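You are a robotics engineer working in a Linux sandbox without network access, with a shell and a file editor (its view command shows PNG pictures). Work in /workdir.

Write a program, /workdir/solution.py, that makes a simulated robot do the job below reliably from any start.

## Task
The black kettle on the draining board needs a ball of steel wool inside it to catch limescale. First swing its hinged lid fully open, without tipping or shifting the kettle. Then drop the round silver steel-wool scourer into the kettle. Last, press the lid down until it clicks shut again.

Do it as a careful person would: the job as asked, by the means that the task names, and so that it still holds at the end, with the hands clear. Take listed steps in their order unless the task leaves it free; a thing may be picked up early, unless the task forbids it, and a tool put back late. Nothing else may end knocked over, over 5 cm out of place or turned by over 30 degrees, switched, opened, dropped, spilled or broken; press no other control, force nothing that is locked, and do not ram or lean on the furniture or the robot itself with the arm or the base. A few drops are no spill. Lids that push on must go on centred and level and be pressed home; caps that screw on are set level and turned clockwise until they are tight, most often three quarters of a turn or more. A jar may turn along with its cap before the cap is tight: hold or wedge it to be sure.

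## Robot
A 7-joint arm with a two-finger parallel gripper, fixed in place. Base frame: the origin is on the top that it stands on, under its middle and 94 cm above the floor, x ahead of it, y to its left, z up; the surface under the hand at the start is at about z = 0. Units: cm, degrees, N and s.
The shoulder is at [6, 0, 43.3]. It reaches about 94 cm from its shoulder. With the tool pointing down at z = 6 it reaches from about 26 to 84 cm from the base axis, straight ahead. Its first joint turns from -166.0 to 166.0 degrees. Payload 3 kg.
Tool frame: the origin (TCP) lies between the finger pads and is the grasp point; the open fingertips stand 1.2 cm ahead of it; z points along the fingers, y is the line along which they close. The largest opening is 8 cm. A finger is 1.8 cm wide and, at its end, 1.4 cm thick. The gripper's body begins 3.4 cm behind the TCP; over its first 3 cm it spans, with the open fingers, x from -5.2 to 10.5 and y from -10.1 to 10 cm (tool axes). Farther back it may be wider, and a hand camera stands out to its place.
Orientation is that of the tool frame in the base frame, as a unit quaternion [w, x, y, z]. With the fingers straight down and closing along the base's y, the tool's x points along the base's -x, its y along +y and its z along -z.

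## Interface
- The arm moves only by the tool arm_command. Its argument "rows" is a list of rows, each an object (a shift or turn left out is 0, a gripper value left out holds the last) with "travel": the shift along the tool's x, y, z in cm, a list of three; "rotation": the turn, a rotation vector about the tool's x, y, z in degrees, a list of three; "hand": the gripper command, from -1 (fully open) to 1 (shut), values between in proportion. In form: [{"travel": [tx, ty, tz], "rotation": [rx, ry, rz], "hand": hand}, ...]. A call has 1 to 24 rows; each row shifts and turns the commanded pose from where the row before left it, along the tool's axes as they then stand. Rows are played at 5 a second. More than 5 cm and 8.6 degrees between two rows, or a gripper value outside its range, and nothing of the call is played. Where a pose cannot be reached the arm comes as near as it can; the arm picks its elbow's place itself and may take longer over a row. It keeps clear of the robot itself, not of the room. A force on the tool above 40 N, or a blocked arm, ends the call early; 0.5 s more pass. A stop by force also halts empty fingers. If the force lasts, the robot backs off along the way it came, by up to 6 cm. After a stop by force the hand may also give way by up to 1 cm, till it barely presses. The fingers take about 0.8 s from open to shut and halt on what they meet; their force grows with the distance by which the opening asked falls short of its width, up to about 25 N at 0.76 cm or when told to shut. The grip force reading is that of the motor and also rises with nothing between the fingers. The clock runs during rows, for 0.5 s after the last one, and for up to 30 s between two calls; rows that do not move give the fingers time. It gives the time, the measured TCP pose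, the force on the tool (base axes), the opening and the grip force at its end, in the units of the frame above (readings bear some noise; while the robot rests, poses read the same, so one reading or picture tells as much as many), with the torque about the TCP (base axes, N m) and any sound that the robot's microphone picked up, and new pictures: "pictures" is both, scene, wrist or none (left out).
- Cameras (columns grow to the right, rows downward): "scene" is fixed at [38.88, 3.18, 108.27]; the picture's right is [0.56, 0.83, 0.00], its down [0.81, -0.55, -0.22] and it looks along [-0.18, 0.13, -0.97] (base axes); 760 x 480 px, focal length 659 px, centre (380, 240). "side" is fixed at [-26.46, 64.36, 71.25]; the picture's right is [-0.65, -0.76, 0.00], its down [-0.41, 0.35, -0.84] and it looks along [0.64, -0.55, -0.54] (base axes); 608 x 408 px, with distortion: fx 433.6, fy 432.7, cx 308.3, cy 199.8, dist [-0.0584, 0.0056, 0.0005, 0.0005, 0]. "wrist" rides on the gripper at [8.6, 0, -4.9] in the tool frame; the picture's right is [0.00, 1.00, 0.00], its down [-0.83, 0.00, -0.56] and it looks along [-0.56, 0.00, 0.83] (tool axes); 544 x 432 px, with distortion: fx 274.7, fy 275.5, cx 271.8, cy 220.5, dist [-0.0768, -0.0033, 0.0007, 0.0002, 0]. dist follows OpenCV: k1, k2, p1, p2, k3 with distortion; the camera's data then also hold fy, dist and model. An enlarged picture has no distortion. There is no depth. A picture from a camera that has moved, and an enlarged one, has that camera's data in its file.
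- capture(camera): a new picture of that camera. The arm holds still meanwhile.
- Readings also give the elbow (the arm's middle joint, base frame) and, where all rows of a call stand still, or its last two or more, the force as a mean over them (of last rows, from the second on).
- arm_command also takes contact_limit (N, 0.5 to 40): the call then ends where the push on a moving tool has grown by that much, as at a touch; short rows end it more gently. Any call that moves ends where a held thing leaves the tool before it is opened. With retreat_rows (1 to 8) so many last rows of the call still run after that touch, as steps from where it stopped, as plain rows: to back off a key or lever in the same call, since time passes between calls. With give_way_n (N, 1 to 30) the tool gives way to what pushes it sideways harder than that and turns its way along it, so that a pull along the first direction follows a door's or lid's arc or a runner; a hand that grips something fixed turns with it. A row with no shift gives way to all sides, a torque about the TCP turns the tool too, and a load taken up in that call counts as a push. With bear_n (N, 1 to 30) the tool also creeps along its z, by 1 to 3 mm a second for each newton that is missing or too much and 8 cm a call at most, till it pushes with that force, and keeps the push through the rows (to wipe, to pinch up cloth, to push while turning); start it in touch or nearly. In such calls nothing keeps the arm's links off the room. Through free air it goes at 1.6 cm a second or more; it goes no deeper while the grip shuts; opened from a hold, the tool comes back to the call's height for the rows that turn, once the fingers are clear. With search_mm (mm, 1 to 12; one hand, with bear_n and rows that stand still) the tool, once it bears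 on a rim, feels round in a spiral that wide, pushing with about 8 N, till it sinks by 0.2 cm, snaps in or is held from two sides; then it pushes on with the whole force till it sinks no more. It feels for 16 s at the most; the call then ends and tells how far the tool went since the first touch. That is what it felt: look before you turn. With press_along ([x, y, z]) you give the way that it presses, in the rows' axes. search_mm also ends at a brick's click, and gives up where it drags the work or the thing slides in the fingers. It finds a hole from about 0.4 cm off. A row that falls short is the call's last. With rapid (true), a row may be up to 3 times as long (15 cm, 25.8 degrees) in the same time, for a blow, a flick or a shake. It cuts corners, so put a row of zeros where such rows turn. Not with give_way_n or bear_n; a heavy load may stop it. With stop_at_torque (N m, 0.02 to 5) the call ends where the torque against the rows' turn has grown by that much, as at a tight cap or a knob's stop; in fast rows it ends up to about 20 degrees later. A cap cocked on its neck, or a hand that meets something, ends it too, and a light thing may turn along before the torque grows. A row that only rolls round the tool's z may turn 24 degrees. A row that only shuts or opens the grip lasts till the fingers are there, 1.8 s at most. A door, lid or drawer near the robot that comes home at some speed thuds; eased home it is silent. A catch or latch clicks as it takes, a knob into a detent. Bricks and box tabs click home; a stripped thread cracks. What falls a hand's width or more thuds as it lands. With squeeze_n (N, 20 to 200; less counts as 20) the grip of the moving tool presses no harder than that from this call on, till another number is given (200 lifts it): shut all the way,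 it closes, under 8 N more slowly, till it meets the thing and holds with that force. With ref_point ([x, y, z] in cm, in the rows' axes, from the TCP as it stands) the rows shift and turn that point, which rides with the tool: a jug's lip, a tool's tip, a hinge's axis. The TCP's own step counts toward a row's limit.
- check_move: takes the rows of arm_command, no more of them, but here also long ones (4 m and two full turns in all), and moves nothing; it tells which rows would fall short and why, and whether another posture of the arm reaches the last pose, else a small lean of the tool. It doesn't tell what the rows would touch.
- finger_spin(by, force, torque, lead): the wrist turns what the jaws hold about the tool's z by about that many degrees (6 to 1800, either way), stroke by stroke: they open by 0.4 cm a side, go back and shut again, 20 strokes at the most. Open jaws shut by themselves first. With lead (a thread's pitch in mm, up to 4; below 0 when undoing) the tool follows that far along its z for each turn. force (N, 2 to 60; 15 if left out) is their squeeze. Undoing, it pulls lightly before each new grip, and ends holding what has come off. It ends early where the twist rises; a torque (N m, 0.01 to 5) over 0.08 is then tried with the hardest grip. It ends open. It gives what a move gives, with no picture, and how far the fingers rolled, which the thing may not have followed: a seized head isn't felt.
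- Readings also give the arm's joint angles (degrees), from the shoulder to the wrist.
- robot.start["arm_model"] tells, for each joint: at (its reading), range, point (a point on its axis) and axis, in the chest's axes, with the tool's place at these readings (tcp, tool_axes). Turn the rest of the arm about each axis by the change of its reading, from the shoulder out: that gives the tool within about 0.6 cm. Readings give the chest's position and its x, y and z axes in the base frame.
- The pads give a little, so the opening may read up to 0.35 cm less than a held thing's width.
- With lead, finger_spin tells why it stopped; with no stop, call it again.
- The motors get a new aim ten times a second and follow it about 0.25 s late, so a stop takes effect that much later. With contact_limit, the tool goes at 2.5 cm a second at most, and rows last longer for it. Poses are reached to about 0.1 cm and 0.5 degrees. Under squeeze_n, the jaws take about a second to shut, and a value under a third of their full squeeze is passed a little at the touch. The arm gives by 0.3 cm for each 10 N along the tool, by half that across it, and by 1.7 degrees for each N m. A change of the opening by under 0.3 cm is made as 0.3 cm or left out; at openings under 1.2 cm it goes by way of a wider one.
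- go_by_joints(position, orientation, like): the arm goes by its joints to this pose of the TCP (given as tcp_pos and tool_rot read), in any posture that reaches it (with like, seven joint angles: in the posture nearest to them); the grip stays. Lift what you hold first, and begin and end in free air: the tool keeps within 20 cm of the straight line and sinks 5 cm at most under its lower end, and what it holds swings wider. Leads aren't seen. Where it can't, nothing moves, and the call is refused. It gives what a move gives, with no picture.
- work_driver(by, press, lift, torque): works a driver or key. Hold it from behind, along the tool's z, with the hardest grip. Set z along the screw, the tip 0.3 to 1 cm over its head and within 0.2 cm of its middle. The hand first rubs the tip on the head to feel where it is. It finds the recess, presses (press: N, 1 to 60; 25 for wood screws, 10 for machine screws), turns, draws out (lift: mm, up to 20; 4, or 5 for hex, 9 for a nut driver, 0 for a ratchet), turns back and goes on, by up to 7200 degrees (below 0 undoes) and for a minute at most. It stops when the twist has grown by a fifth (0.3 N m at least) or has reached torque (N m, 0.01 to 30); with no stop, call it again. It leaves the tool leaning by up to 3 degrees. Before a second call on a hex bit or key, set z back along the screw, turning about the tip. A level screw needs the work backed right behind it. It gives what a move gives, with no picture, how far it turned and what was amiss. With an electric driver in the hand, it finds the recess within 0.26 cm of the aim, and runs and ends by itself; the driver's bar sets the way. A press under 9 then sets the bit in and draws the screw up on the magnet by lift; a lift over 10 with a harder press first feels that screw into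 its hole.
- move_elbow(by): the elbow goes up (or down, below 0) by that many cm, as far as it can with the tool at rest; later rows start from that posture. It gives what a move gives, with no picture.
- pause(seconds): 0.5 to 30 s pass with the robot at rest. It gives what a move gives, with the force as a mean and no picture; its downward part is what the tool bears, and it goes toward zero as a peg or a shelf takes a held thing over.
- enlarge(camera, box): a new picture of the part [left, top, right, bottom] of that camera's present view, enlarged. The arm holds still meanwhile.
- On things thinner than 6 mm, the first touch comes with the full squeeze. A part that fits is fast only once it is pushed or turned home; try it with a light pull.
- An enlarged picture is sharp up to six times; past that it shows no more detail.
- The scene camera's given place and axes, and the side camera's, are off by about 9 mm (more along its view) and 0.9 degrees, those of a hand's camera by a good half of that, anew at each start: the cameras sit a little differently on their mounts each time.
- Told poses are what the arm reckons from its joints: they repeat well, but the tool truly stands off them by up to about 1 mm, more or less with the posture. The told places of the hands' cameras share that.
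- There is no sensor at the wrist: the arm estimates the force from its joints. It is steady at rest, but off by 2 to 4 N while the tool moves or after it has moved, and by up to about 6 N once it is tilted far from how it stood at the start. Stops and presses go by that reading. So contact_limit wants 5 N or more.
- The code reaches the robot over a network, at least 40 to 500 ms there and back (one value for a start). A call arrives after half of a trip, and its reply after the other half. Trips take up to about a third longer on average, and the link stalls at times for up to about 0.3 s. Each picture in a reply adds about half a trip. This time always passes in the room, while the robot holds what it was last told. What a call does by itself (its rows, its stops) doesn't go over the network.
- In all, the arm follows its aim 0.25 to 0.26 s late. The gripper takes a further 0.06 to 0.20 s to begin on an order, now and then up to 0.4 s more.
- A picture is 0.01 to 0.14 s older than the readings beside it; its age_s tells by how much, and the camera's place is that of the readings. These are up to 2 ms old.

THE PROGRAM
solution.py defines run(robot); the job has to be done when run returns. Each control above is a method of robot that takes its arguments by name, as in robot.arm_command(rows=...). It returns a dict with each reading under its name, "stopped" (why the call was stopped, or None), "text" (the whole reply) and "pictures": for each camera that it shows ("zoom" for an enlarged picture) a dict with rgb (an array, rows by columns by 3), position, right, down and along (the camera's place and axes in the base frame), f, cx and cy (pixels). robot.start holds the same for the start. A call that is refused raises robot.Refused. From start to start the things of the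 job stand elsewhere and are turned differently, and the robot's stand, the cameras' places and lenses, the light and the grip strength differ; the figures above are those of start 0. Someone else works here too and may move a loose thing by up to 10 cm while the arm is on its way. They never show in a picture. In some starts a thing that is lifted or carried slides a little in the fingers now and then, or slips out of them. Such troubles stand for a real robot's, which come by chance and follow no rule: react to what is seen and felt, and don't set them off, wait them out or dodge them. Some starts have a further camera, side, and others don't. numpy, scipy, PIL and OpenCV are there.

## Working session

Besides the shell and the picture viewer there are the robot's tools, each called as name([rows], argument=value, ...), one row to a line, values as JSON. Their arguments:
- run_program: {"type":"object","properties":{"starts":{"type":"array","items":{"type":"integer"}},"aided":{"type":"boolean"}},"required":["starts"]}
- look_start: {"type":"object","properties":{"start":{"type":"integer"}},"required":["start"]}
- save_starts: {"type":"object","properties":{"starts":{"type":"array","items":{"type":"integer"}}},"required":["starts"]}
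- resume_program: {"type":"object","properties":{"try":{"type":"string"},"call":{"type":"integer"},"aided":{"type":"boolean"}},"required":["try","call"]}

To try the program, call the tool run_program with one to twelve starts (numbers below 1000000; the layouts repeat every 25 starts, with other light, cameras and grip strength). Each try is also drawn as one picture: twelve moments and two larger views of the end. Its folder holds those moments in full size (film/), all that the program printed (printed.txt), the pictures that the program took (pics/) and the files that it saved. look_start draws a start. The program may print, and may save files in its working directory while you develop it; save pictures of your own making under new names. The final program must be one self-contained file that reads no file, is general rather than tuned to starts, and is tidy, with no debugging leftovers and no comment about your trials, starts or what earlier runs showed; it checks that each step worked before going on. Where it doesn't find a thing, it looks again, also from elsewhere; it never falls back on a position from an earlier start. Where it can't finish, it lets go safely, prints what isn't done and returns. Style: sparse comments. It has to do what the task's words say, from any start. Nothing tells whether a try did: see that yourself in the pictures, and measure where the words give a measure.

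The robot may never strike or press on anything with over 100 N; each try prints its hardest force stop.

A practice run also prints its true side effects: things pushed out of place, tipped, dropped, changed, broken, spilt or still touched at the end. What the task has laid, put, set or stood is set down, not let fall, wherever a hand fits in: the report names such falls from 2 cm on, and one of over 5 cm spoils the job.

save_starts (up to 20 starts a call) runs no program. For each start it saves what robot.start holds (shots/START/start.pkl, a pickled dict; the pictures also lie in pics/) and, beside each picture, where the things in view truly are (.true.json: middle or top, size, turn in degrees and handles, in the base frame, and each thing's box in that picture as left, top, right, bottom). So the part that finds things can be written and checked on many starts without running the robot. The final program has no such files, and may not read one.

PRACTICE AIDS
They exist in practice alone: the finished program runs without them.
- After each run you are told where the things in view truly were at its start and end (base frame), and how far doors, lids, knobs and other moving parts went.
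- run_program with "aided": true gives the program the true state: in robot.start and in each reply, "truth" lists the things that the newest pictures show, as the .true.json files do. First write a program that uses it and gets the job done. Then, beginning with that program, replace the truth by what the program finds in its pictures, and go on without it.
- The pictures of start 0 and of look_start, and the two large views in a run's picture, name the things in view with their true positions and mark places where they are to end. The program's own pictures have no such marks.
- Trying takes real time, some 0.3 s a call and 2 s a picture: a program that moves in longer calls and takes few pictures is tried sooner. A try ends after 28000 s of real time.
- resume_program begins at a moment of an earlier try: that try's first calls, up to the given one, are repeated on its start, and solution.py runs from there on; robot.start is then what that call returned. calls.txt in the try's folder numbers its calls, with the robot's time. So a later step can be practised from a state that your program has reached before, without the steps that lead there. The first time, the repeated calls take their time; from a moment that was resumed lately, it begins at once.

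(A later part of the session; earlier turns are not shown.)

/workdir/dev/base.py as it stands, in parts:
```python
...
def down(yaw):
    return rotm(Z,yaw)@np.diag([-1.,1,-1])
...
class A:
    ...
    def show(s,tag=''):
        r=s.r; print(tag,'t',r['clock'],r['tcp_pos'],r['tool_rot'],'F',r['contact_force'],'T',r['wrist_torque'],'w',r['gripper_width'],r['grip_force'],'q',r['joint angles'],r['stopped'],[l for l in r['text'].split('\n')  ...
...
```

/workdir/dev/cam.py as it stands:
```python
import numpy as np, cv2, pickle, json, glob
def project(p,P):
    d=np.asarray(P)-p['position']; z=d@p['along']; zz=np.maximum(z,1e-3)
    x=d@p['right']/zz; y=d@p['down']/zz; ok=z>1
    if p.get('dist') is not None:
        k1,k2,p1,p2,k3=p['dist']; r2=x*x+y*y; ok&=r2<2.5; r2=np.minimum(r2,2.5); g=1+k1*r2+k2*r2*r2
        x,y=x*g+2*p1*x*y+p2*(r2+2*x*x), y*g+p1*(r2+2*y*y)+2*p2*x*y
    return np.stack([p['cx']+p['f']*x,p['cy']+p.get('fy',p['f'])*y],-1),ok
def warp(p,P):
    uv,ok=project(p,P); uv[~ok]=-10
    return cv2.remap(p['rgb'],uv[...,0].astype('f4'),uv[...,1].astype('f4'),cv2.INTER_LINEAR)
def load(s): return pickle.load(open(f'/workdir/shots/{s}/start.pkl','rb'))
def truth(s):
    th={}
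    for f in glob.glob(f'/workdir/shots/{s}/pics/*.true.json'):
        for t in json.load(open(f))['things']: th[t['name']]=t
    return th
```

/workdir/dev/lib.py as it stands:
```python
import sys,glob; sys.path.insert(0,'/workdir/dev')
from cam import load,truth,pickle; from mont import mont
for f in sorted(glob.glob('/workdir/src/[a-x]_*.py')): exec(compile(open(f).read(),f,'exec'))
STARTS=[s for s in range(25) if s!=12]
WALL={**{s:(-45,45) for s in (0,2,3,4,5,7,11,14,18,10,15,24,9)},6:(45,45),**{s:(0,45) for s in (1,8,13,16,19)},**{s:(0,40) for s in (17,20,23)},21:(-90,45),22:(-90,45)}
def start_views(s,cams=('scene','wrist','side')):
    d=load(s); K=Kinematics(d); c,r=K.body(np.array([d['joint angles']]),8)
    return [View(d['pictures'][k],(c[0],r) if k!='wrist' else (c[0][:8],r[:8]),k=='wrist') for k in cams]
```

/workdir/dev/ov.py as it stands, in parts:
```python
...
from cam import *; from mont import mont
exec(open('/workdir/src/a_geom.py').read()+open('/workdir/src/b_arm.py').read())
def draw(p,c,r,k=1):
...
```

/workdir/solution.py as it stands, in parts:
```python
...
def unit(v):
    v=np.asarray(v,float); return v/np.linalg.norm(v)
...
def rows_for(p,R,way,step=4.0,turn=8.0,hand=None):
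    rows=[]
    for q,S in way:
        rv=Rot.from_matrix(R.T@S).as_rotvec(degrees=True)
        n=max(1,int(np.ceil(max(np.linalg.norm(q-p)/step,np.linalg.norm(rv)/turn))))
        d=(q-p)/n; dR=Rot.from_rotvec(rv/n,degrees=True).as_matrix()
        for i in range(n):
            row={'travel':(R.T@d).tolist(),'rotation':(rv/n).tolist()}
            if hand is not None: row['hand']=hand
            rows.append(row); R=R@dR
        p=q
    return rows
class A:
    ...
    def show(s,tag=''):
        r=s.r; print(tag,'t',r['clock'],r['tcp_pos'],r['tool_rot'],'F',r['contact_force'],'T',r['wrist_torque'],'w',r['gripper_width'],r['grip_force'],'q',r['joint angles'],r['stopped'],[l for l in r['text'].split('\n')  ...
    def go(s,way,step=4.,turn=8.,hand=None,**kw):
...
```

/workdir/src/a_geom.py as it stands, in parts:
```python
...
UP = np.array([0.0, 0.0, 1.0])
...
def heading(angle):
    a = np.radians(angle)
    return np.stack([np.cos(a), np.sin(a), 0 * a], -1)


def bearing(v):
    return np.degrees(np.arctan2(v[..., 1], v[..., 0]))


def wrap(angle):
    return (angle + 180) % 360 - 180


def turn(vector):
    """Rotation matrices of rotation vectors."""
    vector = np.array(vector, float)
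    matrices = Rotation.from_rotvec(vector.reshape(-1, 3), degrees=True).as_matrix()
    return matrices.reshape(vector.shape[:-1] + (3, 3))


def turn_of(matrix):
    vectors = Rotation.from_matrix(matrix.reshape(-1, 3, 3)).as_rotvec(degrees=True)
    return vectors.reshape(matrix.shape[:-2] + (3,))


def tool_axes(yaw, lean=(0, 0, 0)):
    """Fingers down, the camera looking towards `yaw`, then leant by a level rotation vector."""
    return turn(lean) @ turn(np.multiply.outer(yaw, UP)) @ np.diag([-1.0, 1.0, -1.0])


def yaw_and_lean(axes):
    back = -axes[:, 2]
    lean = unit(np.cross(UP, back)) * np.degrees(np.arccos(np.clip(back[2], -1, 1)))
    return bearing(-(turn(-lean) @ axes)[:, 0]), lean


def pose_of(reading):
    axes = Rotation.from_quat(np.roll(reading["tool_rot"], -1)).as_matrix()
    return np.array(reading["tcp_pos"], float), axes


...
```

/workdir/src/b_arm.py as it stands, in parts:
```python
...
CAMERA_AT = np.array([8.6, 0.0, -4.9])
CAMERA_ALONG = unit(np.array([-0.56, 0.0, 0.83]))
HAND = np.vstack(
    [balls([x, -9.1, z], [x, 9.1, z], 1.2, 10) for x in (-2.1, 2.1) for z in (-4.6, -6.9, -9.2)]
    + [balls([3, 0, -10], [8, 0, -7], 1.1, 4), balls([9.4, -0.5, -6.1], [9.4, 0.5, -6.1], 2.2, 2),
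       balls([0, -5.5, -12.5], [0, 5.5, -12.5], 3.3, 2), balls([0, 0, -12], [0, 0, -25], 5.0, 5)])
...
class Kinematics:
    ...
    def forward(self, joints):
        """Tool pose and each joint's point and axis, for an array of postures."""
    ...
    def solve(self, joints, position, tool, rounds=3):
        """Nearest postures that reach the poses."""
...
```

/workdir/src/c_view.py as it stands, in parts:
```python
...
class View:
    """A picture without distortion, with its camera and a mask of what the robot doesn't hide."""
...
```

```bash
cd /workdir; cat > src/h_plan.py <<'E'

# ---------------------------------------------------------------- obstacles and paths

def box_distance(points, low, high):
    out = np.abs(points - (np.add(low, high) / 2)) - np.subtract(high, low) / 2
    return np.linalg.norm(np.maximum(out, 0), axis=-1) + np.minimum(out.max(-1), 0)


def pillar_distance(points, centre, radius, top):
    side = np.linalg.norm(points[..., :2] - centre[:2], axis=-1) - radius
    above = points[..., 2] - top
    return np.hypot(np.maximum(side, 0), np.maximum(above, 0)) + np.minimum(np.maximum(side, above), 0)


class Room:
    PLATE = ([-19.0, -13.0, 6.5], [17.0, 23.5, 10.3])
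    POST = np.array([-15.0, 19.0])

    def __init__(self):
        self.walls, self.bottles, self.kettle = [], [], None

    def clearance(self, centres, radii, fingers_on_kettle=False):
        """The smallest gap between the robot's balls and anything else, for each posture."""
        gap = np.minimum(box_distance(centres, *self.PLATE), pillar_distance(centres, self.POST, 3.0, 200))
        fittings = np.interp(centres[..., 2] + radii, [24, 29], [0, 2.0])
        for normal, distance in self.walls:
            gap = np.minimum(gap, distance - centres @ normal - fittings)
        for bottle in self.bottles:
            gap = np.minimum(gap, pillar_distance(centres, bottle, BOTTLE_RADIUS, BOTTLE_HEIGHT))
        gap = gap - radii
        gap[:, FINGERS:] = np.minimum(gap, centres[..., 2] - radii)[:, FINGERS:]
        if self.kettle is not None:
            first = FINGERS if fingers_on_kettle else 0
            gap[:, first:] = np.minimum(gap, self.kettle.distance(centres) - radii)[:, first:]
        hand, own = centres[:, :FINGERS + len(HAND) + 3], radii[:FINGERS + len(HAND) + 3]
        near = pillar_distance(hand, np.array([4.0, 0.0]), 9.0, 36)
        for k in (-1, -2):
            near = np.minimum(near, np.linalg.norm(hand - centres[:, k, None], axis=-1) - radii[k])
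        return np.minimum(gap.min(1), (near - own).min(1))


class Planner:
    LIMIT_MARGIN = np.array([8, 5, 8, 3, 8, 5, 9])

    def __init__(self, kinematics, room):
        self.kinematics, self.room = kinematics, room

    def polar(self, position, axes):
        """Bearing, radius, height, wrist roll and lean: coordinates in which the arm moves evenly."""
        out = position - self.kinematics.shoulder
        yaw, lean = yaw_and_lean(axes)
        roll = wrap(bearing(out) - yaw + 45) - 45
        return np.r_[bearing(out), np.hypot(*out[:2]), position[2], roll, turn(-bearing(out) * UP)[:2] @ lean]

    def poses(self, polar):
        out = heading(polar[..., 0])
        position = self.kinematics.shoulder * [1, 1, 0] + out * polar[..., 1:2] + UP * polar[..., 2:3]
        lean = out * polar[..., 4:5] + np.cross(UP, out) * polar[..., 5:6]
        return position, tool_axes(polar[..., 0] - polar[..., 3], lean)

    def follow(self, joints, positions, axes):
        """Postures along paths (path, step), and whether each step is within reach."""
        kin, postures, reached = self.kinematics, [], []
        joints = np.broadcast_to(joints, (len(positions), 7))
        for k in range(positions.shape[1]):
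            joints = kin.solve(joints, positions[:, k], axes[:, k])
            inside = (joints > kin.low + self.LIMIT_MARGIN) & (joints < kin.high - self.LIMIT_MARGIN)
            postures.append(joints)
            reached.append(inside.all(1) & (np.linalg.norm(kin.forward(joints)[0] - positions[:, k], axis=1) < 0.3))
        return np.stack(postures, 1), np.stack(reached, 1)

    def postures(self, reading, poses):
        """The postures in which the arm would arrive at the poses, and whether it would."""
        start, goals = self.polar(*pose_of(reading)), np.array([self.polar(*pose) for pose in poses])
        ways = np.linspace(start, goals, 10).transpose(1, 0, 2)
        joints, reached = self.follow(np.array(reading["joint angles"], float), *self.poses(ways))
        return joints[:, -1], reached[:, -1]

    def gaps(self, joints, opening, fingers_on_kettle=False):
        centres, radii = self.kinematics.body(joints.reshape(-1, 7), opening)
        return self.room.clearance(centres, radii, fingers_on_kettle).reshape(joints.shape[:-1])

    def routes(self, reading, position, axes, load=0.0):
        """Collision-free paths to a pose, the best first. `load` is how far a held thing sticks out."""
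        start, goal = self.polar(*pose_of(reading)), self.polar(position, axes)
        ways, shares = [np.linspace(start, goal, 41)], np.linspace(0, 1, 9)[1:, None]
        for radius, height, share in itertools.product((None, 27, 31, 37, 44), (0, 30, 38, 46), (0, 0.5, 1)):
            a, b = start.copy(), goal.copy()
            a[2], b[2] = max(a[2], height), max(b[2], height)
            c, d = a.copy(), b.copy()
            if radius:
                c[1] = d[1] = radius
            if share == 0:
                c[3:] = d[3:]
            elif share == 1:
                d[3:] = c[3:]
            corners = [start, a, c, d, b, goal]
            ways.append(np.vstack([start] + [p + shares * (q - p) for p, q in zip(corners, corners[1:])]))
        ways = np.array(ways)
        positions, tools = self.poses(ways)
        joints, reached = self.follow(np.array(reading["joint angles"], float), positions, tools)
        gaps = self.gaps(joints, reading["gripper_width"])
        if load:
            gaps = np.minimum(gaps, self.room.clearance(*self.loaded(joints, positions, load)).reshape(gaps.shape))
        steps = np.linalg.norm(np.diff(positions, axis=1), axis=2) + abs(np.diff(ways[..., 3])) / 4
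        cost = steps.sum(1) + (np.maximum(5 - gaps[:, 1:], 0) ** 2 * steps).sum(1)
        needed = min(1.5, gaps[0, 0] - 0.3, gaps[0, -1] - 0.3)
        good = (reached | ~reached[:, :1] & (np.arange(41) < 12)).all(1) & (gaps.min(1) > needed)
        return [list(zip(positions[k, 1:], tools[k, 1:])) for k in np.argsort(cost) if good[k]]

    def loaded(self, joints, positions, load):
        centres, radii = self.kinematics.body(joints.reshape(-1, 7), 0)
        centres[:, 0], radii[0] = positions.reshape(-1, 3), load
        return centres, radii


def camera_pose(target, distance, yaw, pitch):
    """The tool pose that has `target` in the middle of the hand camera's picture."""
    axes = tool_axes(yaw, np.cross(UP, heading(yaw)) * pitch)
    return target - axes @ (distance * CAMERA_ALONG + CAMERA_AT), axes


def rows_along(position, axes, path, step, swing):
    """Rows for arm_command through the poses of `path`, skipping those that lie very close."""
    rows = []
    for k, (goal, goal_axes) in enumerate(path):
        rotation = turn_of(axes.T @ goal_axes)
        size = max(np.linalg.norm(goal - position) / step, np.linalg.norm(rotation) / swing)
        if size < 0.5 and k < len(path) - 1:
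            continue
        count = max(1, int(np.ceil(size)))
        for _ in range(count):
            rows.append({"travel": (axes.T @ (goal - position) / count).tolist(),
                         "rotation": (rotation / count).tolist()})
            axes = axes @ turn(rotation / count)
        position = goal
    return rows

E
cat >> src/b_arm.py <<'E'
E
sed -i 's/^def finger_balls/FINGERS = 8\n\n\ndef finger_balls/' src/b_arm.py
cat > src/e_kettle.py <<'E'

# ---------------------------------------------------------------- the kettle

BOTTLE_RADIUS, BOTTLE_HEIGHT = 4.2, 22.0
RIM_HEIGHT = 19.6
HINGE = np.array([5.85, 0.0, 19.9])
KNOB = np.array([-1.6, 0.0, 22.2])
OPEN = 82.0


class Kettle:
    """Its own frame has x towards the handle and the origin under the middle of the lid."""

    def __init__(self, x, y, yaw, lid=0.0):
        self.origin, self.yaw, self.lid = np.array([x, y, 0.0]), yaw, lid
        self.axes = turn(yaw * UP)

    def place(self, points):
        return self.origin + np.asarray(points) @ self.axes.T

    def on_lid(self, points, angle):
        return self.place(HINGE + (points - HINGE) @ turn([0, angle, 0]).T)

    def distance(self, points):
        local = (points - self.origin) @ self.axes
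        body = pillar_distance(local, np.zeros(2), np.interp(local[..., 2], [2, RIM_HEIGHT], [7.8, 6.1]), RIM_HEIGHT)
        on_lid = HINGE + (local - HINGE) @ turn([0, self.lid, 0])
        return np.minimum.reduce([
            body, box_distance(local, [0, -1.5, 2], [13.8, 1.5, 19.6]),
            box_distance(local, [-8.3, -2, 14], [0, 2, RIM_HEIGHT]),
            pillar_distance(local, 11 * heading(-62.0), 2.2, 3.2),
            np.maximum(pillar_distance(on_lid, np.zeros(2), 6.1, 20.7),
                       np.maximum(19.1 - on_lid[..., 2], -4.3 - on_lid[..., 0])),
            np.linalg.norm(on_lid - KNOB, axis=-1) - 1.2])

E
cat > dev/gather.py <<'E'

import pickle
def things(r):
    t=r['truth']
    if isinstance(t,dict): t=t.get('things',t)
    return {x['name']:x for x in t}
def run(robot):
    kin=Kinematics(robot.start); room=Room(); pl=Planner(kin,room); S={'r':robot.start}; shots=[]; T=things(robot.start)
    def snap(tag,cam='wrist',box=None):
        r=robot.capture(camera=cam) if box is None else robot.enlarge(camera=cam,box=box)
        T.update(things(r))
        shots.append(dict(tag=tag,cam=cam,pic=list(r['pictures'].values())[0],reading={k:v for k,v in S['r'].items() if k not in('pictures','truth')},truth=dict(T)))
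    def go(path,step=4.5,swing=8.4):
        rows=rows_along(*pose_of(S['r']),path,step,swing)
        for i in range(0,len(rows),24):
            S['r']=robot.arm_command(rows=rows[i:i+24])
            if S['r']['stopped']: print('STOP',S['r']['stopped']); return
        e=np.linalg.norm(pose_of(S['r'])[0]-path[-1][0])
        if e>0.4: print('short',e,S['r']['text'])
    def travel(p,R):
        rs=pl.routes(S['r'],p,R)
        if not rs: print('no route'); return False
        go(rs[0]); return True
    p,R=pose_of(S['r']); out=(p-kin.shoulder)*[1,1,0]; r=np.linalg.norm(out); inn=-unit(out)*np.clip(r-30,0,8)
    for d in (inn+4*UP,inn+10*UP):
        go([(p+d,R)]); snap('first')
    c=T['kettle lid']['centre']; key=min(TAB,key=lambda k:np.hypot(k[0]-c[0],k[1]-c[1])); az,dist=TAB[key]
    room.walls=[(heading(float(az)),dist)]
    def upd():
        c=T['kettle lid']['centre']; room.kettle=Kettle(c[0],c[1],T['kettle']['yaw'])
        if 'washing-up liquid bottle' in T: room.bottles=[np.array(T['washing-up liquid bottle']['centre'])]
    def looks(tag,target,dists,pitches,n,box):
        upd(); used=[]
        for i in range(n):
            C=[(y,pi,d) for y in range(0,360,15) for pi in pitches for d in dists]
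            P=[camera_pose(target,d,float(y),pi) for y,pi,d in C]
            q,ok=pl.postures(S['r'],P); g=pl.gaps(q,8)
            move=abs(q-np.array(S['r']['joint angles'])).max(1)
            sc=np.where(ok&(g>3),np.minimum(g,6)*5-move*0.15+[min([min(abs(wrap(y-u)),70) for u in used]+[70])-abs(pi-pitches[0])*.4-abs(d-dists[0])*2 for y,pi,d in C],-1e9)
            k=sc.argmax()
            if sc[k]<-1e8: print('no view',tag); return
            if travel(*P[k]): used.append(C[k][0]); snap(tag,box=box); print(tag,C[k],g[k].round(1),q[k].round(),np.round(S['r']['joint angles']))
    lid=np.array(c)
    looks('kfar',lid*[1,1,.5],(45,40),(20,10,30),1,None); snap('scene2','scene')
    looks('kettle',lid,(22,26),(15,25,5),4,[102,85,442,355])
    sc=np.array(T['steel scourer']['centre'])
    looks('sfar',sc,(45,40),(20,10,30),2,None); snap('scene3','scene')
    sc=np.array(T['steel scourer']['centre'])
    looks('scourer',sc,(22,28,34),(10,20,0,-10),2,None)
    pickle.dump(dict(start={k:v for k,v in robot.start.items()},shots=shots),open('shots.pkl','wb'))
E
cd dev; python3 - <<'E'
from lib import *
TAB={tuple(truth(s)['kettle lid']['centre'][:2]):WALL[s] for s in STARTS}
src=''.join(open(f).read() for f in sorted(glob.glob('/workdir/src/[a-x]_*.py')))
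open('/workdir/solution.py','w').write(src+f'\nTAB={TAB}\n'+open('gather.py').read())
E
```

```text
(no output)
```

run_program(starts=[9,22], aided=true)

```text
start 9: the program ran to its end; ended at 30 s after 21 calls; force stops 0; side effects: none; picture: runs/006_start9/film.png
truly, at the start (base frame, cm): kettle lid middle [3.0, -31.3, 19.9], turned to -0.0 degrees (shut 0.0, open 82.0); steel scourer middle [27.8, -29.1, 1.8], turned 1.0 degrees; kettle middle [1.6, -33.7, 9.8], turned -118.0 degrees
truly, at the end (base frame, cm): kettle lid middle [3.0, -31.3, 19.9], turned to -0.0 degrees (shut 0.0, open 82.0); steel scourer middle [27.8, -29.1, 1.8], turned 1.0 degrees; kettle middle [1.6, -33.7, 9.8], turned -118.0 degrees; kitchen light switch middle [30.1, -31.4, 34.1], turned to 5.0 degrees (shut -5.0, open 5.0); washing-up liquid bottle flip lid middle [29.9, -1.9, 20.6], turned to 176.0 degrees (shut 0.0, open 185.0); washing-up liquid bottle cap middle [31.7, 0.3, 20.3], turned -39.0 degrees; washing-up liquid bottle middle [31.7, 0.3, 10.2], turned -39.0 degrees; kettle switch middle [-8.0, -31.3, 2.2], turned to -0.0 degrees (shut 0.0, open 14.0)
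truly, parts that move: kettle lid turns from 0 (shut) to 82 (open) degrees: -0 at the start, -0 to -0 on the way, -0 at the end; kitchen light switch turns from -5 (shut) to 5 (open) degrees: 5 at the start, 5 to 5 on the way, 5 at the end; kettle switch turns from 0 (shut) to 14 (open) degrees: -0 at the start, -0 to -0 on the way, -0 at the end; washing-up liquid bottle flip lid turns from 0 (shut) to 185 (open) degrees: 176 at the start, 176 to 176 on the way, 176 at the end; tap lever turns from 0 (shut) to 26 (open) degrees: -0 at the start, -0 to -0 on the way, -0 at the end
kfar (345, 20, 45) 10.2 [-110.  -45.   15.  154.  -10.   72.  -81.] [-106.  -44.   12.  154.  -12.   72.  -79.]
kettle (330, 15, 22) 7.6 [-107.  -32.   18.  163.   -4.   55.  -59.] [-108.  -32.   19.  162.   -4.   55.  -59.]
kettle (255, 15, 22) 7.5 [-120.  -28.   24.  157.   14.   65.   -3.] [-120.  -27.   23.  156.   13.   65.   -2.]
kettle (180, 15, 22) 9.4 [-128.  -36.   27.  164.   36.   59.   53.] [-128.  -36.   28.  164.   36.   59.   53.]
kettle (135, 15, 22) 8.4 [-131.  -46.   36.  170.   49.   53.   91.] [-131.  -47.   36.  170.   50.   54.   90.]
sfar (300, 10, 45) 3.9 [-80. -50.  30. 165.  23.  73. -11.] [-84. -52.  33. 165.  25.  75. -14.]
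sfar (345, 10, 45) 3.1 [-84. -43.  22. 164.   8.  63. -57.] [-84. -43.  23. 164.   8.  63. -57.]
no view scourer

start 22: the program ran to its end; ended at 44 s after 25 calls; force stops 0; side effects: none; picture: runs/006_start22/film.png
truly, at the start (base frame, cm): kettle lid middle [7.6, -33.9, 19.9], turned to -0.0 degrees (shut 0.0, open 82.0); steel scourer middle [53.6, 4.4, 1.8], turned 144.0 degrees; kettle middle [7.7, -31.1, 9.8], turned 90.0 degrees; kitchen light switch middle [29.1, -43.5, 34.1], turned to 5.0 degrees (shut -5.0, open 5.0); kettle switch middle [17.4, -28.7, 2.2], turned to -0.0 degrees (shut 0.0, open 14.0)
truly, at the end (base frame, cm): kettle lid middle [7.6, -33.9, 19.9], turned to -0.0 degrees (shut 0.0, open 82.0); steel scourer middle [53.6, 4.4, 1.8], turned 144.0 degrees; kettle middle [7.7, -31.1, 9.8], turned 90.0 degrees; washing-up liquid bottle cap middle [52.6, -12.2, 20.3], turned -84.0 degrees; washing-up liquid bottle flip lid middle [49.7, -12.5, 20.6], turned to 176.0 degrees (shut 0.0, open 185.0); washing-up liquid bottle middle [52.6, -12.2, 10.2], turned -84.0 degrees
truly, parts that move: kettle lid turns from 0 (shut) to 82 (open) degrees: -0 at the start, -0 to -0 on the way, -0 at the end; kitchen light switch turns from -5 (shut) to 5 (open) degrees: 5 at the start, 5 to 5 on the way, 5 at the end; kettle switch turns from 0 (shut) to 14 (open) degrees: -0 at the start, -0 to -0 on the way, -0 at the end; washing-up liquid bottle flip lid turns from 0 (shut) to 185 (open) degrees: 176 at the start, 176 to 176 on the way, 176 at the end; tap lever turns from 0 (shut) to 26 (open) degrees: -0 at the start, -0 to -0 on the way, -0 at the end; tap temperature swivel turns from -45 (shut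) to 45 (open) degrees: 0 at the start, 0 to 0 on the way, 0 at the end
kfar (315, 10, 45) 6.4 [-105.  -50.    7.  158.   -3.   78.  -55.] [-106.  -50.    7.  158.   -3.   78.  -56.]
kettle (285, 5, 26) 6.3 [-107.  -42.   19.  163.   12.   62.  -24.] [-108.  -42.   20.  163.   14.   63.  -25.]
kettle (240, 5, 26) 4.7 [-114.  -44.   30.  162.   25.   65.   16.] [-114.  -44.   30.  162.   25.   65.   16.]
kettle (255, 5, 22) 4.4 [-114.  -35.   30.  163.   22.   56.    2.] [-113.  -35.   29.  163.   22.   56.    2.]
kettle (270, 5, 22) 4.4 [-111.  -35.   26.  163.   18.   55.  -11.] [-112.  -35.   27.  163.   18.   55.  -11.]
sfar (45, 20, 45) 11.8 [-67. -17.  71. 131.   2.  69. -46.] [-67. -17.  71. 131.   2.  69. -45.]
sfar (330, 20, 45) 11.1 [-76. -22.  75. 129.  30.  79.  13.] [-76. -23.  75. 129.  31.  79.  12.]
scourer (255, 10, 22) 7.9 [-110.  -42.  120.  135.   77.   45.   56.] [-109.  -44.  119.  135.   78.   47.   56.]
scourer (330, 0, 22) 5.3 [-104.  -40.  121.  140.   67.   37.   -8.] [-104.  -40.  122.  140.   67.   36.   -8.]
```

```bash
cd /workdir; tail -8 runs/006_start22/calls.txt; cat > dev/e4.py <<'E'
def run(robot):
    a=A(robot); a.show('start'); print(a.r['elbow'])
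    a.r=robot.move_elbow(by=30); a.show('elbow'); print(a.r['text'])
    a.r=robot.move_elbow(by=30); a.show('elbow'); print(a.r['elbow'])
    def gj(p,R,like):
        q=np.roll(Rot.from_matrix(R).as_quat(),1)
        try: a.r=robot.go_by_joints(position=list(map(float,p)),orientation=q.tolist(),like=like); a.show('gj')
        except robot.Refused as e: print('refused',e)
    gj([50,0,40],down(0),[0,-20,0,140,0,60,0]); print(a.r['text'])
    gj([40,-14,40],down(-22),[-22,-30,0,150,0,60,0])
    gj([25,-24,40],down(-10),[-50,-40,0,160,0,60,-40])
    gj([25,-24,40],down(-60),[-50,-40,0,160,0,60,10])
    gj([25,-23,40],down(-60),[-50,-40,0,160,0,60,10])
    gj([25,-23,40],down(-60),[-70,-40,20,160,10,60,10])
    gj([45,20,40],down(170),[27,-20,0,140,0,60,-143])
E
cat dev/base.py dev/e4.py > solution.py
```

```text
18 27.9 s capture
19 32.9 s arm_command
20 33.2 s capture
21 33.7 s capture
22 38.3 s arm_command
23 38.6 s capture
24 43.4 s arm_command
25 43.8 s capture
```

resume_program(try="006_start22", call=24)

```text
start 22: the program ran to its end; ended at 65 s after 9 calls; force stops 0; side effects: none; picture: runs/007_start22/film.png
truly, at the start (base frame, cm): kettle lid middle [7.6, -33.9, 19.9], turned to -0.0 degrees (shut 0.0, open 82.0); steel scourer middle [53.6, 4.4, 1.8], turned 144.0 degrees; kettle middle [7.7, -31.1, 9.8], turned 90.0 degrees; kitchen light switch middle [29.1, -43.5, 34.1], turned to 5.0 degrees (shut -5.0, open 5.0); kettle switch middle [17.4, -28.7, 2.2], turned to -0.0 degrees (shut 0.0, open 14.0)
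truly, at the end (base frame, cm): kettle lid middle [7.6, -33.9, 19.9], turned to -0.0 degrees (shut 0.0, open 82.0); steel scourer middle [53.6, 4.4, 1.8], turned 144.0 degrees; kettle middle [7.7, -31.1, 9.8], turned 90.0 degrees; washing-up liquid bottle flip lid middle [49.7, -12.5, 20.6], turned to 176.0 degrees (shut 0.0, open 185.0); washing-up liquid bottle cap middle [52.6, -12.2, 20.3], turned -84.0 degrees
truly, parts that move: kettle lid turns from 0 (shut) to 82 (open) degrees: -0 at the start, -0 to -0 on the way, -0 at the end; kitchen light switch turns from -5 (shut) to 5 (open) degrees: 5 at the start, 5 to 5 on the way, 5 at the end; kettle switch turns from 0 (shut) to 14 (open) degrees: -0 at the start, -0 to -0 on the way, -0 at the end; washing-up liquid bottle flip lid turns from 0 (shut) to 185 (open) degrees: 176 at the start, 176 to 176 on the way, 176 at the end; tap lever turns from 0 (shut) to 26 (open) degrees: -0 at the start, -0 to -0 on the way, -0 at the end; tap temperature swivel turns from -45 (shut) to 45 (open) degrees: 0 at the start, 0 to 0 on the way, 0 at the end; tap spout turns from -75 (shut) to 75 (open) degrees: -27.8 at the start, -27.8 to -27.8 on the way, -27.8 at the end
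start t 43.4 [50.35, 6.31, 15.16] [0.001, 0.257, 0.966, 0.001] F [-0.1, 1.4, 1.0] T [-0.16, 0.18, 0.03] w 8.0 0.0 q [-104.0, -39.9, 121.5, 140.3, 67.0, 36.3, -7.8] None []
[18.49, 21.1, 64.82]
elbow t 45.5 [50.35, 6.32, 15.2] [0.001, 0.257, 0.966, -0.001] F [0.5, 0.3, 1.0] T [-0.13, 0.1, 0.12] w 8.0 0.0 q [-149.2, -19.8, 161.3, 145.4, 21.4, 16.9, 22.4] None []
clock: 45.5
tcp_pos: [50.35, 6.32, 15.2]
tool_rot: [0.001, 0.257, 0.966, -0.001]
contact_force: [0.5, 0.3, 1.0]
wrist_torque: [-0.13, 0.1, 0.12]
gripper_width: 8.0
grip_force: 0.0
joint angles: [-149.2, -19.8, 161.3, 145.4, 21.4, 16.9, 22.4]
elbow: [22.9, 6.99, 70.38]
out of reach, approached as far as the arm can: row 1
chest position: [0.02, 0.0, 43.29]
chest axes: [[1.0, 0.0, 0.0], [0.0, 1.0, 0.0], [0.0, 0.0, 1.0]]
elbow t 46.6 [50.34, 6.31, 15.18] [0.0, 0.258, 0.966, -0.001] F [0.7, 0.2, 1.0] T [-0.1, 0.11, 0.11] w 8.0 0.0 q [-149.2, -19.8, 161.3, 145.4, 21.6, 17.0, 22.3] None []
[22.9, 6.99, 70.38]
gj t 52.1 [50.01, -0.04, 40.01] [0.001, 0.0, 1.0, 0.002] F [0.5, 0.2, 0.8] T [-0.13, 0.08, 0.1] w 8.0 0.0 q [-4.7, -16.5, 4.5, 141.4, 1.8, 54.9, -1.5] None []
clock: 52.1
tcp_pos: [50.01, -0.04, 40.01]
tool_rot: [0.001, 0.0, 1.0, 0.002]
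contact_force: [0.5, 0.2, 0.8]
wrist_torque: [-0.13, 0.08, 0.1]
gripper_width: 8.0
grip_force: 0.0
joint angles: [-4.7, -16.5, 4.5, 141.4, 1.8, 54.9, -1.5]
elbow: [5.01, 0.69, 75.89]
chest position: [0.02, 0.0, 43.29]
chest axes: [[1.0, 0.0, 0.0], [0.0, 1.0, 0.0], [0.0, 0.0, 1.0]]
gj t 53.8 [39.97, -14.05, 39.95] [-0.001, 0.189, 0.982, 0.001] F [0.4, 1.0, 2.0] T [-0.11, 0.18, 0.17] w 8.0 0.1 q [-24.5, -30.0, 2.0, 153.2, 1.3, 56.9, -1.7] None []
gj t 55.7 [24.99, -24.02, 40.01] [0.003, 0.087, 0.996, 0.001] F [0.3, 0.3, 1.2] T [0.02, 0.18, -0.05] w 8.0 0.1 q [-49.1, -43.8, -2.7, 162.4, -1.8, 61.2, -40.2] None []
gj t 58.0 [25.03, -24.0, 40.0] [0.002, 0.502, 0.865, -0.001] F [-0.5, 0.8, 1.2] T [-0.11, -0.07, 0.2] w 8.0 0.1 q [-50.8, -43.8, -0.8, 162.4, -0.7, 61.2, 9.1] None []
gj t 59.1 [24.97, -22.99, 40.0] [0.001, 0.5, 0.866, -0.001] F [-0.7, 0.1, 1.0] T [-0.02, -0.03, 0.15] w 8.0 0.0 q [-50.2, -45.8, -0.3, 163.6, -0.3, 62.0, 9.7] None []
gj t 60.5 [24.97, -22.97, 40.01] [0.001, 0.5, 0.866, -0.001] F [-0.4, 1.2, 0.6] T [-0.06, 0.01, 0.2] w 8.0 0.1 q [-62.6, -46.7, 12.0, 163.4, 9.8, 62.8, 1.2] None []
gj t 64.9 [45.04, 19.99, 39.98] [0.002, 0.996, -0.087, -0.001] F [0.6, -0.2, 0.2] T [-0.06, 0.19, 0.28] w 8.0 0.0 q [26.4, -16.5, 0.7, 141.4, 0.1, 55.3, -143.0] None []
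```

```bash
cd /workdir; python3 - <<'E'
s=open('src/h_plan.py').read()
a=s.index('    def follow(self'); b=s.index('def rows_along')
new='''    def within_reach(self, joints, positions):
        kin = self.kinematics
        inside = (joints > kin.low + self.LIMIT_MARGIN) & (joints < kin.high - self.LIMIT_MARGIN)
        return inside.all(1) & (np.linalg.norm(kin.forward(joints)[0] - positions, axis=1) < 0.2)

    def postures(self, positions, axes):
        """Elbow-up postures for an array of poses, and whether each is within reach."""
        polar = self.polar(positions, axes)
        joints = np.tile([0.0, -20, 0, 145, 0, 55, 0], (len(polar), 1))
        joints[:, 0], joints[:, 6] = polar[:, 0], polar[:, 3]
        joints = self.kinematics.solve(joints, positions, axes, rounds=12)
        return joints, self.within_reach(joints, positions)

    def follow(self, positions, axes, joints=None):
        """Postures along paths (path, step) of the tool, and whether each path is within reach."""
        if joints is None:
            joints, _ = self.postures(positions[:, 0], axes[:, 0])
        postures, reached = [], True
        for k in range(positions.shape[1]):
            joints = self.kinematics.solve(joints, positions[:, k], axes[:, k], rounds=4)
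            postures.append(joints)
            reached = reached & self.within_reach(joints, positions[:, k])
        return np.stack(postures, 1), reached

    def gaps(self, joints, opening, load=0.0, fingers_on_kettle=False):
        """Clearance in each posture. `load` is the radius of what the fingers hold."""
        centres, radii = self.kinematics.body(joints.reshape(-1, 7), opening)
        if load:
            centres[:, 0], radii[0] = centres[:, :FINGERS].mean(1), load
        return self.room.clearance(centres, radii, fingers_on_kettle).reshape(joints.shape[:-1])

    def route(self, joints, goal, opening, load=0.0):
        """Postures between which the joints can go straight to `goal`, or None."""
        first, last = self.polar(*self.kinematics.forward(np.array([joints, goal]))[:2])
        stops = []
        for radius, height, roll in itertools.product((0, 27, 31, 37, 44), (0, 22, 30, 38, 46), range(3)):
            a, b = first.copy(), last.copy()
            a[2], b[2] = max(a[2], height), max(b[2], height)
            c, d = a.copy(), b.copy()
            if radius:
                c[1] = d[1] = radius
            if roll:
                c[3:] = d[3:] = (first, last)[roll - 1][3:]
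            stops.append([a, c, d, b])
        stops = np.array(stops)
        middle, reached = self.postures(*self.poses(stops.reshape(-1, 6)))
        middle, reached = middle.reshape(-1, 4, 7), reached.reshape(-1, 4)
        for end, posture in ((first, joints), (last, goal)):
            same = np.isclose(stops, end).all(2)
            middle[same], reached[same] = posture, True
        ways = np.array([[joints, *m, goal] for m in middle[reached.all(1)]] + [[joints] + [goal] * 5])
        dense = np.concatenate([np.linspace(ways[:, k], ways[:, k + 1], n + 1, axis=1)[:, k > 0:]
                                for k, n in enumerate((5, 10, 16, 10, 5))], 1)
        dense[-1] = np.linspace(joints, goal, dense.shape[1])
        gaps = self.gaps(dense, opening, load)
        steps = np.linalg.norm(np.diff(dense, axis=1) * [0.7, 0.7, 0.4, 0.7, 0.3, 0.3, 0.15], axis=2)
        hops = np.abs(np.diff(ways, axis=1)).max(2) > 0.5
        cost = (steps * (1 + np.maximum(5 - gaps[:, 1:], 0) ** 2)).sum(1) + 8 * hops.sum(1)
        cost[gaps.min(1) < min(1.5, gaps[0, 0] - 0.3, gaps[0, -1] - 0.3)] = np.inf
        best = np.argmin(cost)
        return ways[best, 1:][hops[best]] if np.isfinite(cost[best]) else None

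    def viewpoints(self, joints, target, distance, slant, earlier=()):
        """Postures from which the hand camera sees `target`, the best first.

        Good ones look down at about `slant` from the vertical and differ from the `earlier` views.
        """
        random, count = np.random.default_rng(len(earlier)), 900
        leans = random.uniform(0, 28, count)
        axes = tool_axes(random.uniform(0, 360, count), heading(random.uniform(0, 360, count)) * leans[:, None])
        right, down = random.uniform(-0.5, 0.5, count), random.uniform(-0.45, 0.05, count)
        ray = unit(CAMERA_ALONG + np.outer(right, CAMERA_RIGHT) + np.outer(down, np.cross(CAMERA_ALONG, CAMERA_RIGHT)))
        sight, far = np.einsum("nij,nj->ni", axes, ray), random.uniform(1.0, 1.45, count)
        cameras = target - sight * (distance * far)[:, None]
        postures, reached = self.postures(cameras - axes @ CAMERA_AT, axes)
        gaps = self.gaps(postures, 8.0)
        score = (4 * np.minimum(gaps, 6) - abs(np.degrees(np.arccos(-sight[:, 2])) - slant) - 30 * far
                 - 10 * abs(right) - 0.2 * leans - 0.08 * abs(postures - joints).max(1))
        if earlier:
            score += 0.3 * np.min([np.minimum(abs(wrap(bearing(axes[:, :, 1]) - bearing(v.axes[0]))), 70)
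                                   + 4 * np.minimum(np.linalg.norm(cameras - v.position, axis=1), 12)
                                   for v in earlier], 0)
        good = reached & (gaps > 2.5) & (sight[:, 2] < -0.6)
        for other in self.room.tall_things():
            if np.linalg.norm(other[:2] - target[:2]) > 8:
                line = np.linspace(cameras, np.broadcast_to(target, cameras.shape), 20)
                score -= 40 * (pillar_distance(line, other, 8, 22).min(0) < 0)
        return [postures[k] for k in np.argsort(-score) if good[k]][:6]


'''
s=s[:a]+new+s[b:]
a=s.index('    def polar(self'); b=s.index('    def poses(self')
s=s[:a]+'''    def polar(self, positions, axes):
        """Bearing, radius, height, wrist roll and lean: coordinates in which the arm moves evenly."""
        out = (positions - self.kinematics.shoulder) * [1, 1, 0]
        yaw, lean = yaw_and_lean(axes)
        roll = wrap(bearing(out) - yaw + 45) - 45
        return np.c_[bearing(out), np.linalg.norm(out, axis=1), positions[:, 2], roll,
                     (lean * unit(out)).sum(1), (lean * np.cross(UP, unit(out))).sum(1)]

'''+s[b:]
s=s.replace('''    def clearance(self''','''    def tall_things(self):
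        return self.bottles + ([self.kettle.origin] if self.kettle else [])

    def clearance(self''')
open('src/h_plan.py','w').write(s)
s=open('src/a_geom.py').read()
a=s.index('def yaw_and_lean'); b=s.index('def pose_of')
s=s[:a]+'''def yaw_and_lean(axes):
    back = -axes[..., 2]
    lean = unit(np.cross(UP, back)) * np.degrees(np.arccos(np.clip(back[..., 2:], -1, 1)))
    return bearing(-(turn(-lean) @ axes)[..., 0]), lean


'''+s[b:]
open('src/a_geom.py','w').write(s)
s=open('src/b_arm.py').read()
s=s.replace("CAMERA_ALONG =","CAMERA_RIGHT = np.array([0.0, 1.0, 0.0])\nCAMERA_ALONG =")
open('src/b_arm.py','w').write(s)
E
cat > src/i_robot.py <<'E'

# ---------------------------------------------------------------- moving and looking

class Arm:
    def __init__(self, robot, room):
        self.robot, self.reading, self.sounds = robot, robot.start, []
        self.kinematics = Kinematics(robot.start)
        self.planner = Planner(self.kinematics, room)

    @property
    def pose(self):
        return pose_of(self.reading)

    @property
    def joints(self):
        return np.array(self.reading["joint angles"], float)

    @property
    def opening(self):
        return self.reading["gripper_width"]

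    def note(self, reply):
        self.reading = reply
        if reply.get("heard"):
            self.sounds.append(str(reply["heard"]))
        return not reply["stopped"]

    def slide(self, path, step=2.0, swing=6.0, **options):
        """Takes the tool through the poses in straight lines. False if something stopped it."""
        rows = rows_along(*self.pose, path, step, swing)
        return all(self.note(self.robot.arm_command(rows=rows[k:k + 24], **options)) for k in range(0, len(rows), 24))

    def set_fingers(self, opening):
        self.note(self.robot.arm_command(rows=[{"hand": float(1 - opening / 4)}]))
        return self.opening

    def travel(self, goal, load=0.0):
        """Goes round the obstacles to a posture. False if there is no way or the arm was stopped."""
        stops = self.planner.route(self.joints, goal, self.opening, load)
        if stops is None:
            return False
        for stop in stops:
            hops = int(np.ceil(max(abs(stop - self.joints)[:6].max() / 60, 1)))
            for posture in np.linspace(self.joints, stop, hops + 1)[1:]:
                position, axes = (v[0] for v in self.kinematics.forward(posture[None])[:2])
                try:
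                    done = self.note(self.robot.go_by_joints(
                        position=position.tolist(), like=posture.tolist(),
                        orientation=np.roll(Rotation.from_matrix(axes).as_quat(), 1).tolist()))
                except self.robot.Refused:
                    print("REFUSED", posture.round())  # DEV
                    between = self.kinematics.forward(np.linspace(self.joints, posture, 9)[1:])
                    done = self.slide(list(zip(*between[:2])), step=3.0)
                if not done or np.linalg.norm(self.pose[0] - position) > 1.5:
                    print("TRAVEL FAILED", self.reading["text"], position)  # DEV
                    return False
        return True

    def view_of(self, camera, picture):
        centres, radii = self.kinematics.body(self.joints[None], self.opening)
        count = FINGERS if camera == "wrist" else len(radii)
        return View(picture, (centres[0, :count], radii[:count]), on_hand=camera == "wrist")

    def look(self, camera="wrist"):
        return self.view_of(camera, self.robot.capture(camera=camera)["pictures"][camera])

    def look_at(self, target, distance, slant, earlier=()):
        for posture in self.planner.viewpoints(self.joints, target, distance, slant, earlier):
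            if self.travel(posture):
                return self.look()
        return None

E
cat > dev/gather.py <<'E'

import pickle,time
def things(r):
    t=r['truth']
    if isinstance(t,dict): t=t.get('things',t)
    return {x['name']:x for x in t}
def run(robot):
    room=Room(); arm=Arm(robot,room); shots=[]; T=things(robot.start); tag=['']
    def look(cam='wrist'):
        r=robot.capture(camera=cam); T.update(things(r))
        shots.append(dict(tag=tag[0],cam=cam,pic=r['pictures'][cam],reading={k:v for k,v in arm.reading.items() if k not in('pictures','truth')},truth=dict(T)))
        return arm.view_of(cam,r['pictures'][cam])
    arm.look=look
    p,R=arm.pose; out=(p-arm.kinematics.shoulder)*[1,1,0]; r=np.linalg.norm(out); inn=-unit(out)*np.clip(r-30,0,8)
    tag[0]='first'
    for d in (inn+4*UP,inn+10*UP):
        arm.slide([(p+d,R)],step=3); look()
    c=T['kettle lid']['centre']; key=min(TAB,key=lambda k:np.hypot(k[0]-c[0],k[1]-c[1])); az,dist=TAB[key]
    room.walls=[(heading(float(az)),dist)]
    def looks(t,target,dist,slant,n):
        tag[0]=t; V=[]
        for i in range(n):
            c=T['kettle lid']['centre']; room.kettle=Kettle(c[0],c[1],T['kettle']['yaw'])
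            if 'washing-up liquid bottle' in T: room.bottles=[np.array(T['washing-up liquid bottle']['centre'])]
            t0=time.process_time(); v=arm.look_at(target,dist,slant,V)
            if v is None: print('no view',t); return
            V.append(v)
    lid=np.array(c)
    looks('kfar',lid*[1,1,.5],42,20,1); look('scene')
    looks('kettle',lid-[0,0,3],24,20,4)
    looks('sfar',np.array(T['steel scourer']['centre']),42,20,2); look('scene')
    looks('scourer',np.array(T['steel scourer']['centre']),22,20,2)
    pickle.dump(dict(start={k:v for k,v in robot.start.items()},shots=shots),open('shots.pkl','wb'))
    print('cpu',time.process_time())
E
cat > dev/mk.py <<'E'
from lib import *
TAB={tuple(truth(s)['kettle lid']['centre'][:2]):WALL[s] for s in STARTS}
src=''.join(open(f).read() for f in sorted(glob.glob('/workdir/src/[a-x]_*.py')))
open('/workdir/solution.py','w').write(src+f'\nTAB={TAB}\n'+open(sys.argv[1]).read())
E
cd dev; python3 mk.py gather.py; python3 - <<'E'
from lib import *
import time
d=load(9); K=Kinematics(d); room=Room(); room.walls=[(heading(-45.),45)]; room.kettle=Kettle(3,-31.3,-118.); P=Planner(K,room); q=np.array(d['joint angles'])
t=time.time(); v=P.viewpoints(q,np.array([27.8,-29.1,1.8]),22,20); print(np.round(v),time.time()-t)
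t=time.time(); print(P.route(q,v[0],8).round(),time.time()-t)
E
```

```text
[[-76.  -6.   8. 170. -16.  15.  -7.]
 [-55. -17. -16. 168.  25.  36. -66.]
 [-91.  15.  40. 164. -96.  29.  40.]
 [-27.   6. -22. 170. -55.   1.  14.]
 [-45.  -8.  20. 166. -33.  36.  41.]
 [-44.   2.  22. 162. -60.  24.  72.]] 0.08958697319030762
[[-115.  -46.    2.  159.   -4.   66.  -18.]
 [ -67.  -42.    3.  165.   -4.   56.  -17.]
 [ -67.  -39.    3.  163.   -4.   55.  -17.]
 [ -76.   -6.    8.  170.  -16.   15.   -7.]] 0.19533991813659668
```

run_program(starts=[9,22,6], aided=true)

```text
start 9: the program ran to its end; ended at 26 s after 25 calls; force stops 0; side effects: none; picture: runs/008_start9/film.png
truly, at the start (base frame, cm): kettle lid middle [3.0, -31.3, 19.9], turned to -0.0 degrees (shut 0.0, open 82.0); steel scourer middle [27.8, -29.1, 1.8], turned 1.0 degrees; kettle middle [1.6, -33.7, 9.8], turned -118.0 degrees
truly, at the end (base frame, cm): kettle lid middle [3.0, -31.3, 19.9], turned to -0.0 degrees (shut 0.0, open 82.0); steel scourer middle [27.8, -29.1, 1.8], turned 1.0 degrees; kettle middle [1.6, -33.7, 9.8], turned -118.0 degrees; kitchen light switch middle [30.1, -31.4, 34.1], turned to 5.0 degrees (shut -5.0, open 5.0); washing-up liquid bottle flip lid middle [29.9, -1.9, 20.6], turned to 176.0 degrees (shut 0.0, open 185.0); kettle switch middle [-8.0, -31.3, 2.2], turned to -0.0 degrees (shut 0.0, open 14.0); washing-up liquid bottle cap middle [31.7, 0.3, 20.3], turned -39.0 degrees; washing-up liquid bottle middle [31.7, 0.3, 10.2], turned -39.0 degrees
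truly, parts that move: kettle lid turns from 0 (shut) to 82 (open) degrees: -0 at the start, -0 to -0 on the way, -0 at the end; kitchen light switch turns from -5 (shut) to 5 (open) degrees: 5 at the start, 5 to 5 on the way, 5 at the end; kettle switch turns from 0 (shut) to 14 (open) degrees: -0 at the start, -0 to -0 on the way, -0 at the end; washing-up liquid bottle flip lid turns from 0 (shut) to 185 (open) degrees: 176 at the start, 176 to 176 on the way, 176 at the end
cpu 3.180483348

start 22: the program ran to its end; ended at 44 s after 28 calls; force stops 0; side effects: none; picture: runs/008_start22/film.png
truly, at the start (base frame, cm): kettle lid middle [7.6, -33.9, 19.9], turned to -0.0 degrees (shut 0.0, open 82.0); steel scourer middle [53.6, 4.4, 1.8], turned 144.0 degrees; kettle middle [7.7, -31.1, 9.8], turned 90.0 degrees; kitchen light switch middle [29.1, -43.5, 34.1], turned to 5.0 degrees (shut -5.0, open 5.0); kettle switch middle [17.4, -28.7, 2.2], turned to -0.0 degrees (shut 0.0, open 14.0)
truly, at the end (base frame, cm): kettle lid middle [7.6, -33.9, 19.9], turned to -0.0 degrees (shut 0.0, open 82.0); steel scourer middle [53.6, 4.4, 1.8], turned 144.0 degrees; kettle middle [7.7, -31.1, 9.8], turned 90.0 degrees; washing-up liquid bottle cap middle [52.6, -12.2, 20.3], turned -84.0 degrees; washing-up liquid bottle flip lid middle [49.7, -12.5, 20.6], turned to 176.0 degrees (shut 0.0, open 185.0); washing-up liquid bottle middle [52.6, -12.2, 10.2], turned -84.0 degrees
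truly, parts that move: kettle lid turns from 0 (shut) to 82 (open) degrees: -0 at the start, -0 to -0 on the way, -0 at the end; kitchen light switch turns from -5 (shut) to 5 (open) degrees: 5 at the start, 5 to 5 on the way, 5 at the end; kettle switch turns from 0 (shut) to 14 (open) degrees: -0 at the start, -0 to -0 on the way, -0 at the end; washing-up liquid bottle flip lid turns from 0 (shut) to 185 (open) degrees: 176 at the start, 176 to 176 on the way, 176 at the end; tap lever turns from 0 (shut) to 26 (open) degrees: -0 at the start, -0 to -0 on the way, -0 at the end; tap temperature swivel turns from -45 (shut) to 45 (open) degrees: 0 at the start, 0 to 0 on the way, 0 at the end; tap spout turns from -75 (shut) to 75 (open) degrees: -27.8 at the start, -27.8 to -27.8 on the way, -27.8 at the end
cpu 2.9815567

start 6: the program ran to its end; ended at 35 s after 28 calls; force stops 0; side effects: none; picture: runs/008_start6/film.png
truly, at the start (base frame, cm): kettle lid middle [38.7, -1.8, 19.9], turned to -0.0 degrees (shut 0.0, open 82.0); steel scourer middle [22.3, 27.3, 1.8], turned -26.0 degrees; kettle middle [41.0, -3.4, 9.8], turned -34.0 degrees; kitchen light switch middle [31.4, 30.1, 34.1], turned to 5.0 degrees (shut -5.0, open 5.0)
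truly, at the end (base frame, cm): kettle lid middle [38.7, -1.8, 19.9], turned to -0.0 degrees (shut 0.0, open 82.0); steel scourer middle [22.3, 27.3, 1.8], turned -26.0 degrees; kettle middle [41.0, -3.4, 9.8], turned -34.0 degrees; kitchen light switch middle [31.4, 30.1, 34.1], turned to 5.0 degrees (shut -5.0, open 5.0); washing-up liquid bottle flip lid middle [2.7, 30.7, 20.6], turned to 176.0 degrees (shut 0.0, open 185.0); washing-up liquid bottle cap middle [0.5, 32.5, 20.3], turned 51.0 degrees; washing-up liquid bottle middle [0.5, 32.5, 10.2], turned 51.0 degrees
truly, parts that move: kettle lid turns from 0 (shut) to 82 (open) degrees: -0 at the start, -0 to -0 on the way, -0 at the end; kitchen light switch turns from -5 (shut) to 5 (open) degrees: 5 at the start, 5 to 5 on the way, 5 at the end; kettle switch turns from 0 (shut) to 14 (open) degrees: -0 at the start, -0 to -0 on the way, -0 at the end; washing-up liquid bottle flip lid turns from 0 (shut) to 185 (open) degrees: 176 at the start, 176 to 176 on the way, 176 at the end; tap lever turns from 0 (shut) to 26 (open) degrees: -0 at the start, -0 to -0 on the way, -0 at the end; tap temperature swivel turns from -45 (shut) to 45 (open) degrees: 0 at the start, 0 to 0 on the way, 0 at the end; tap spout turns from -75 (shut) to 75 (open) degrees: -27.8 at the start, -27.8 to -27.8 on the way, -27.8 at the end
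cpu 2.86647396
```

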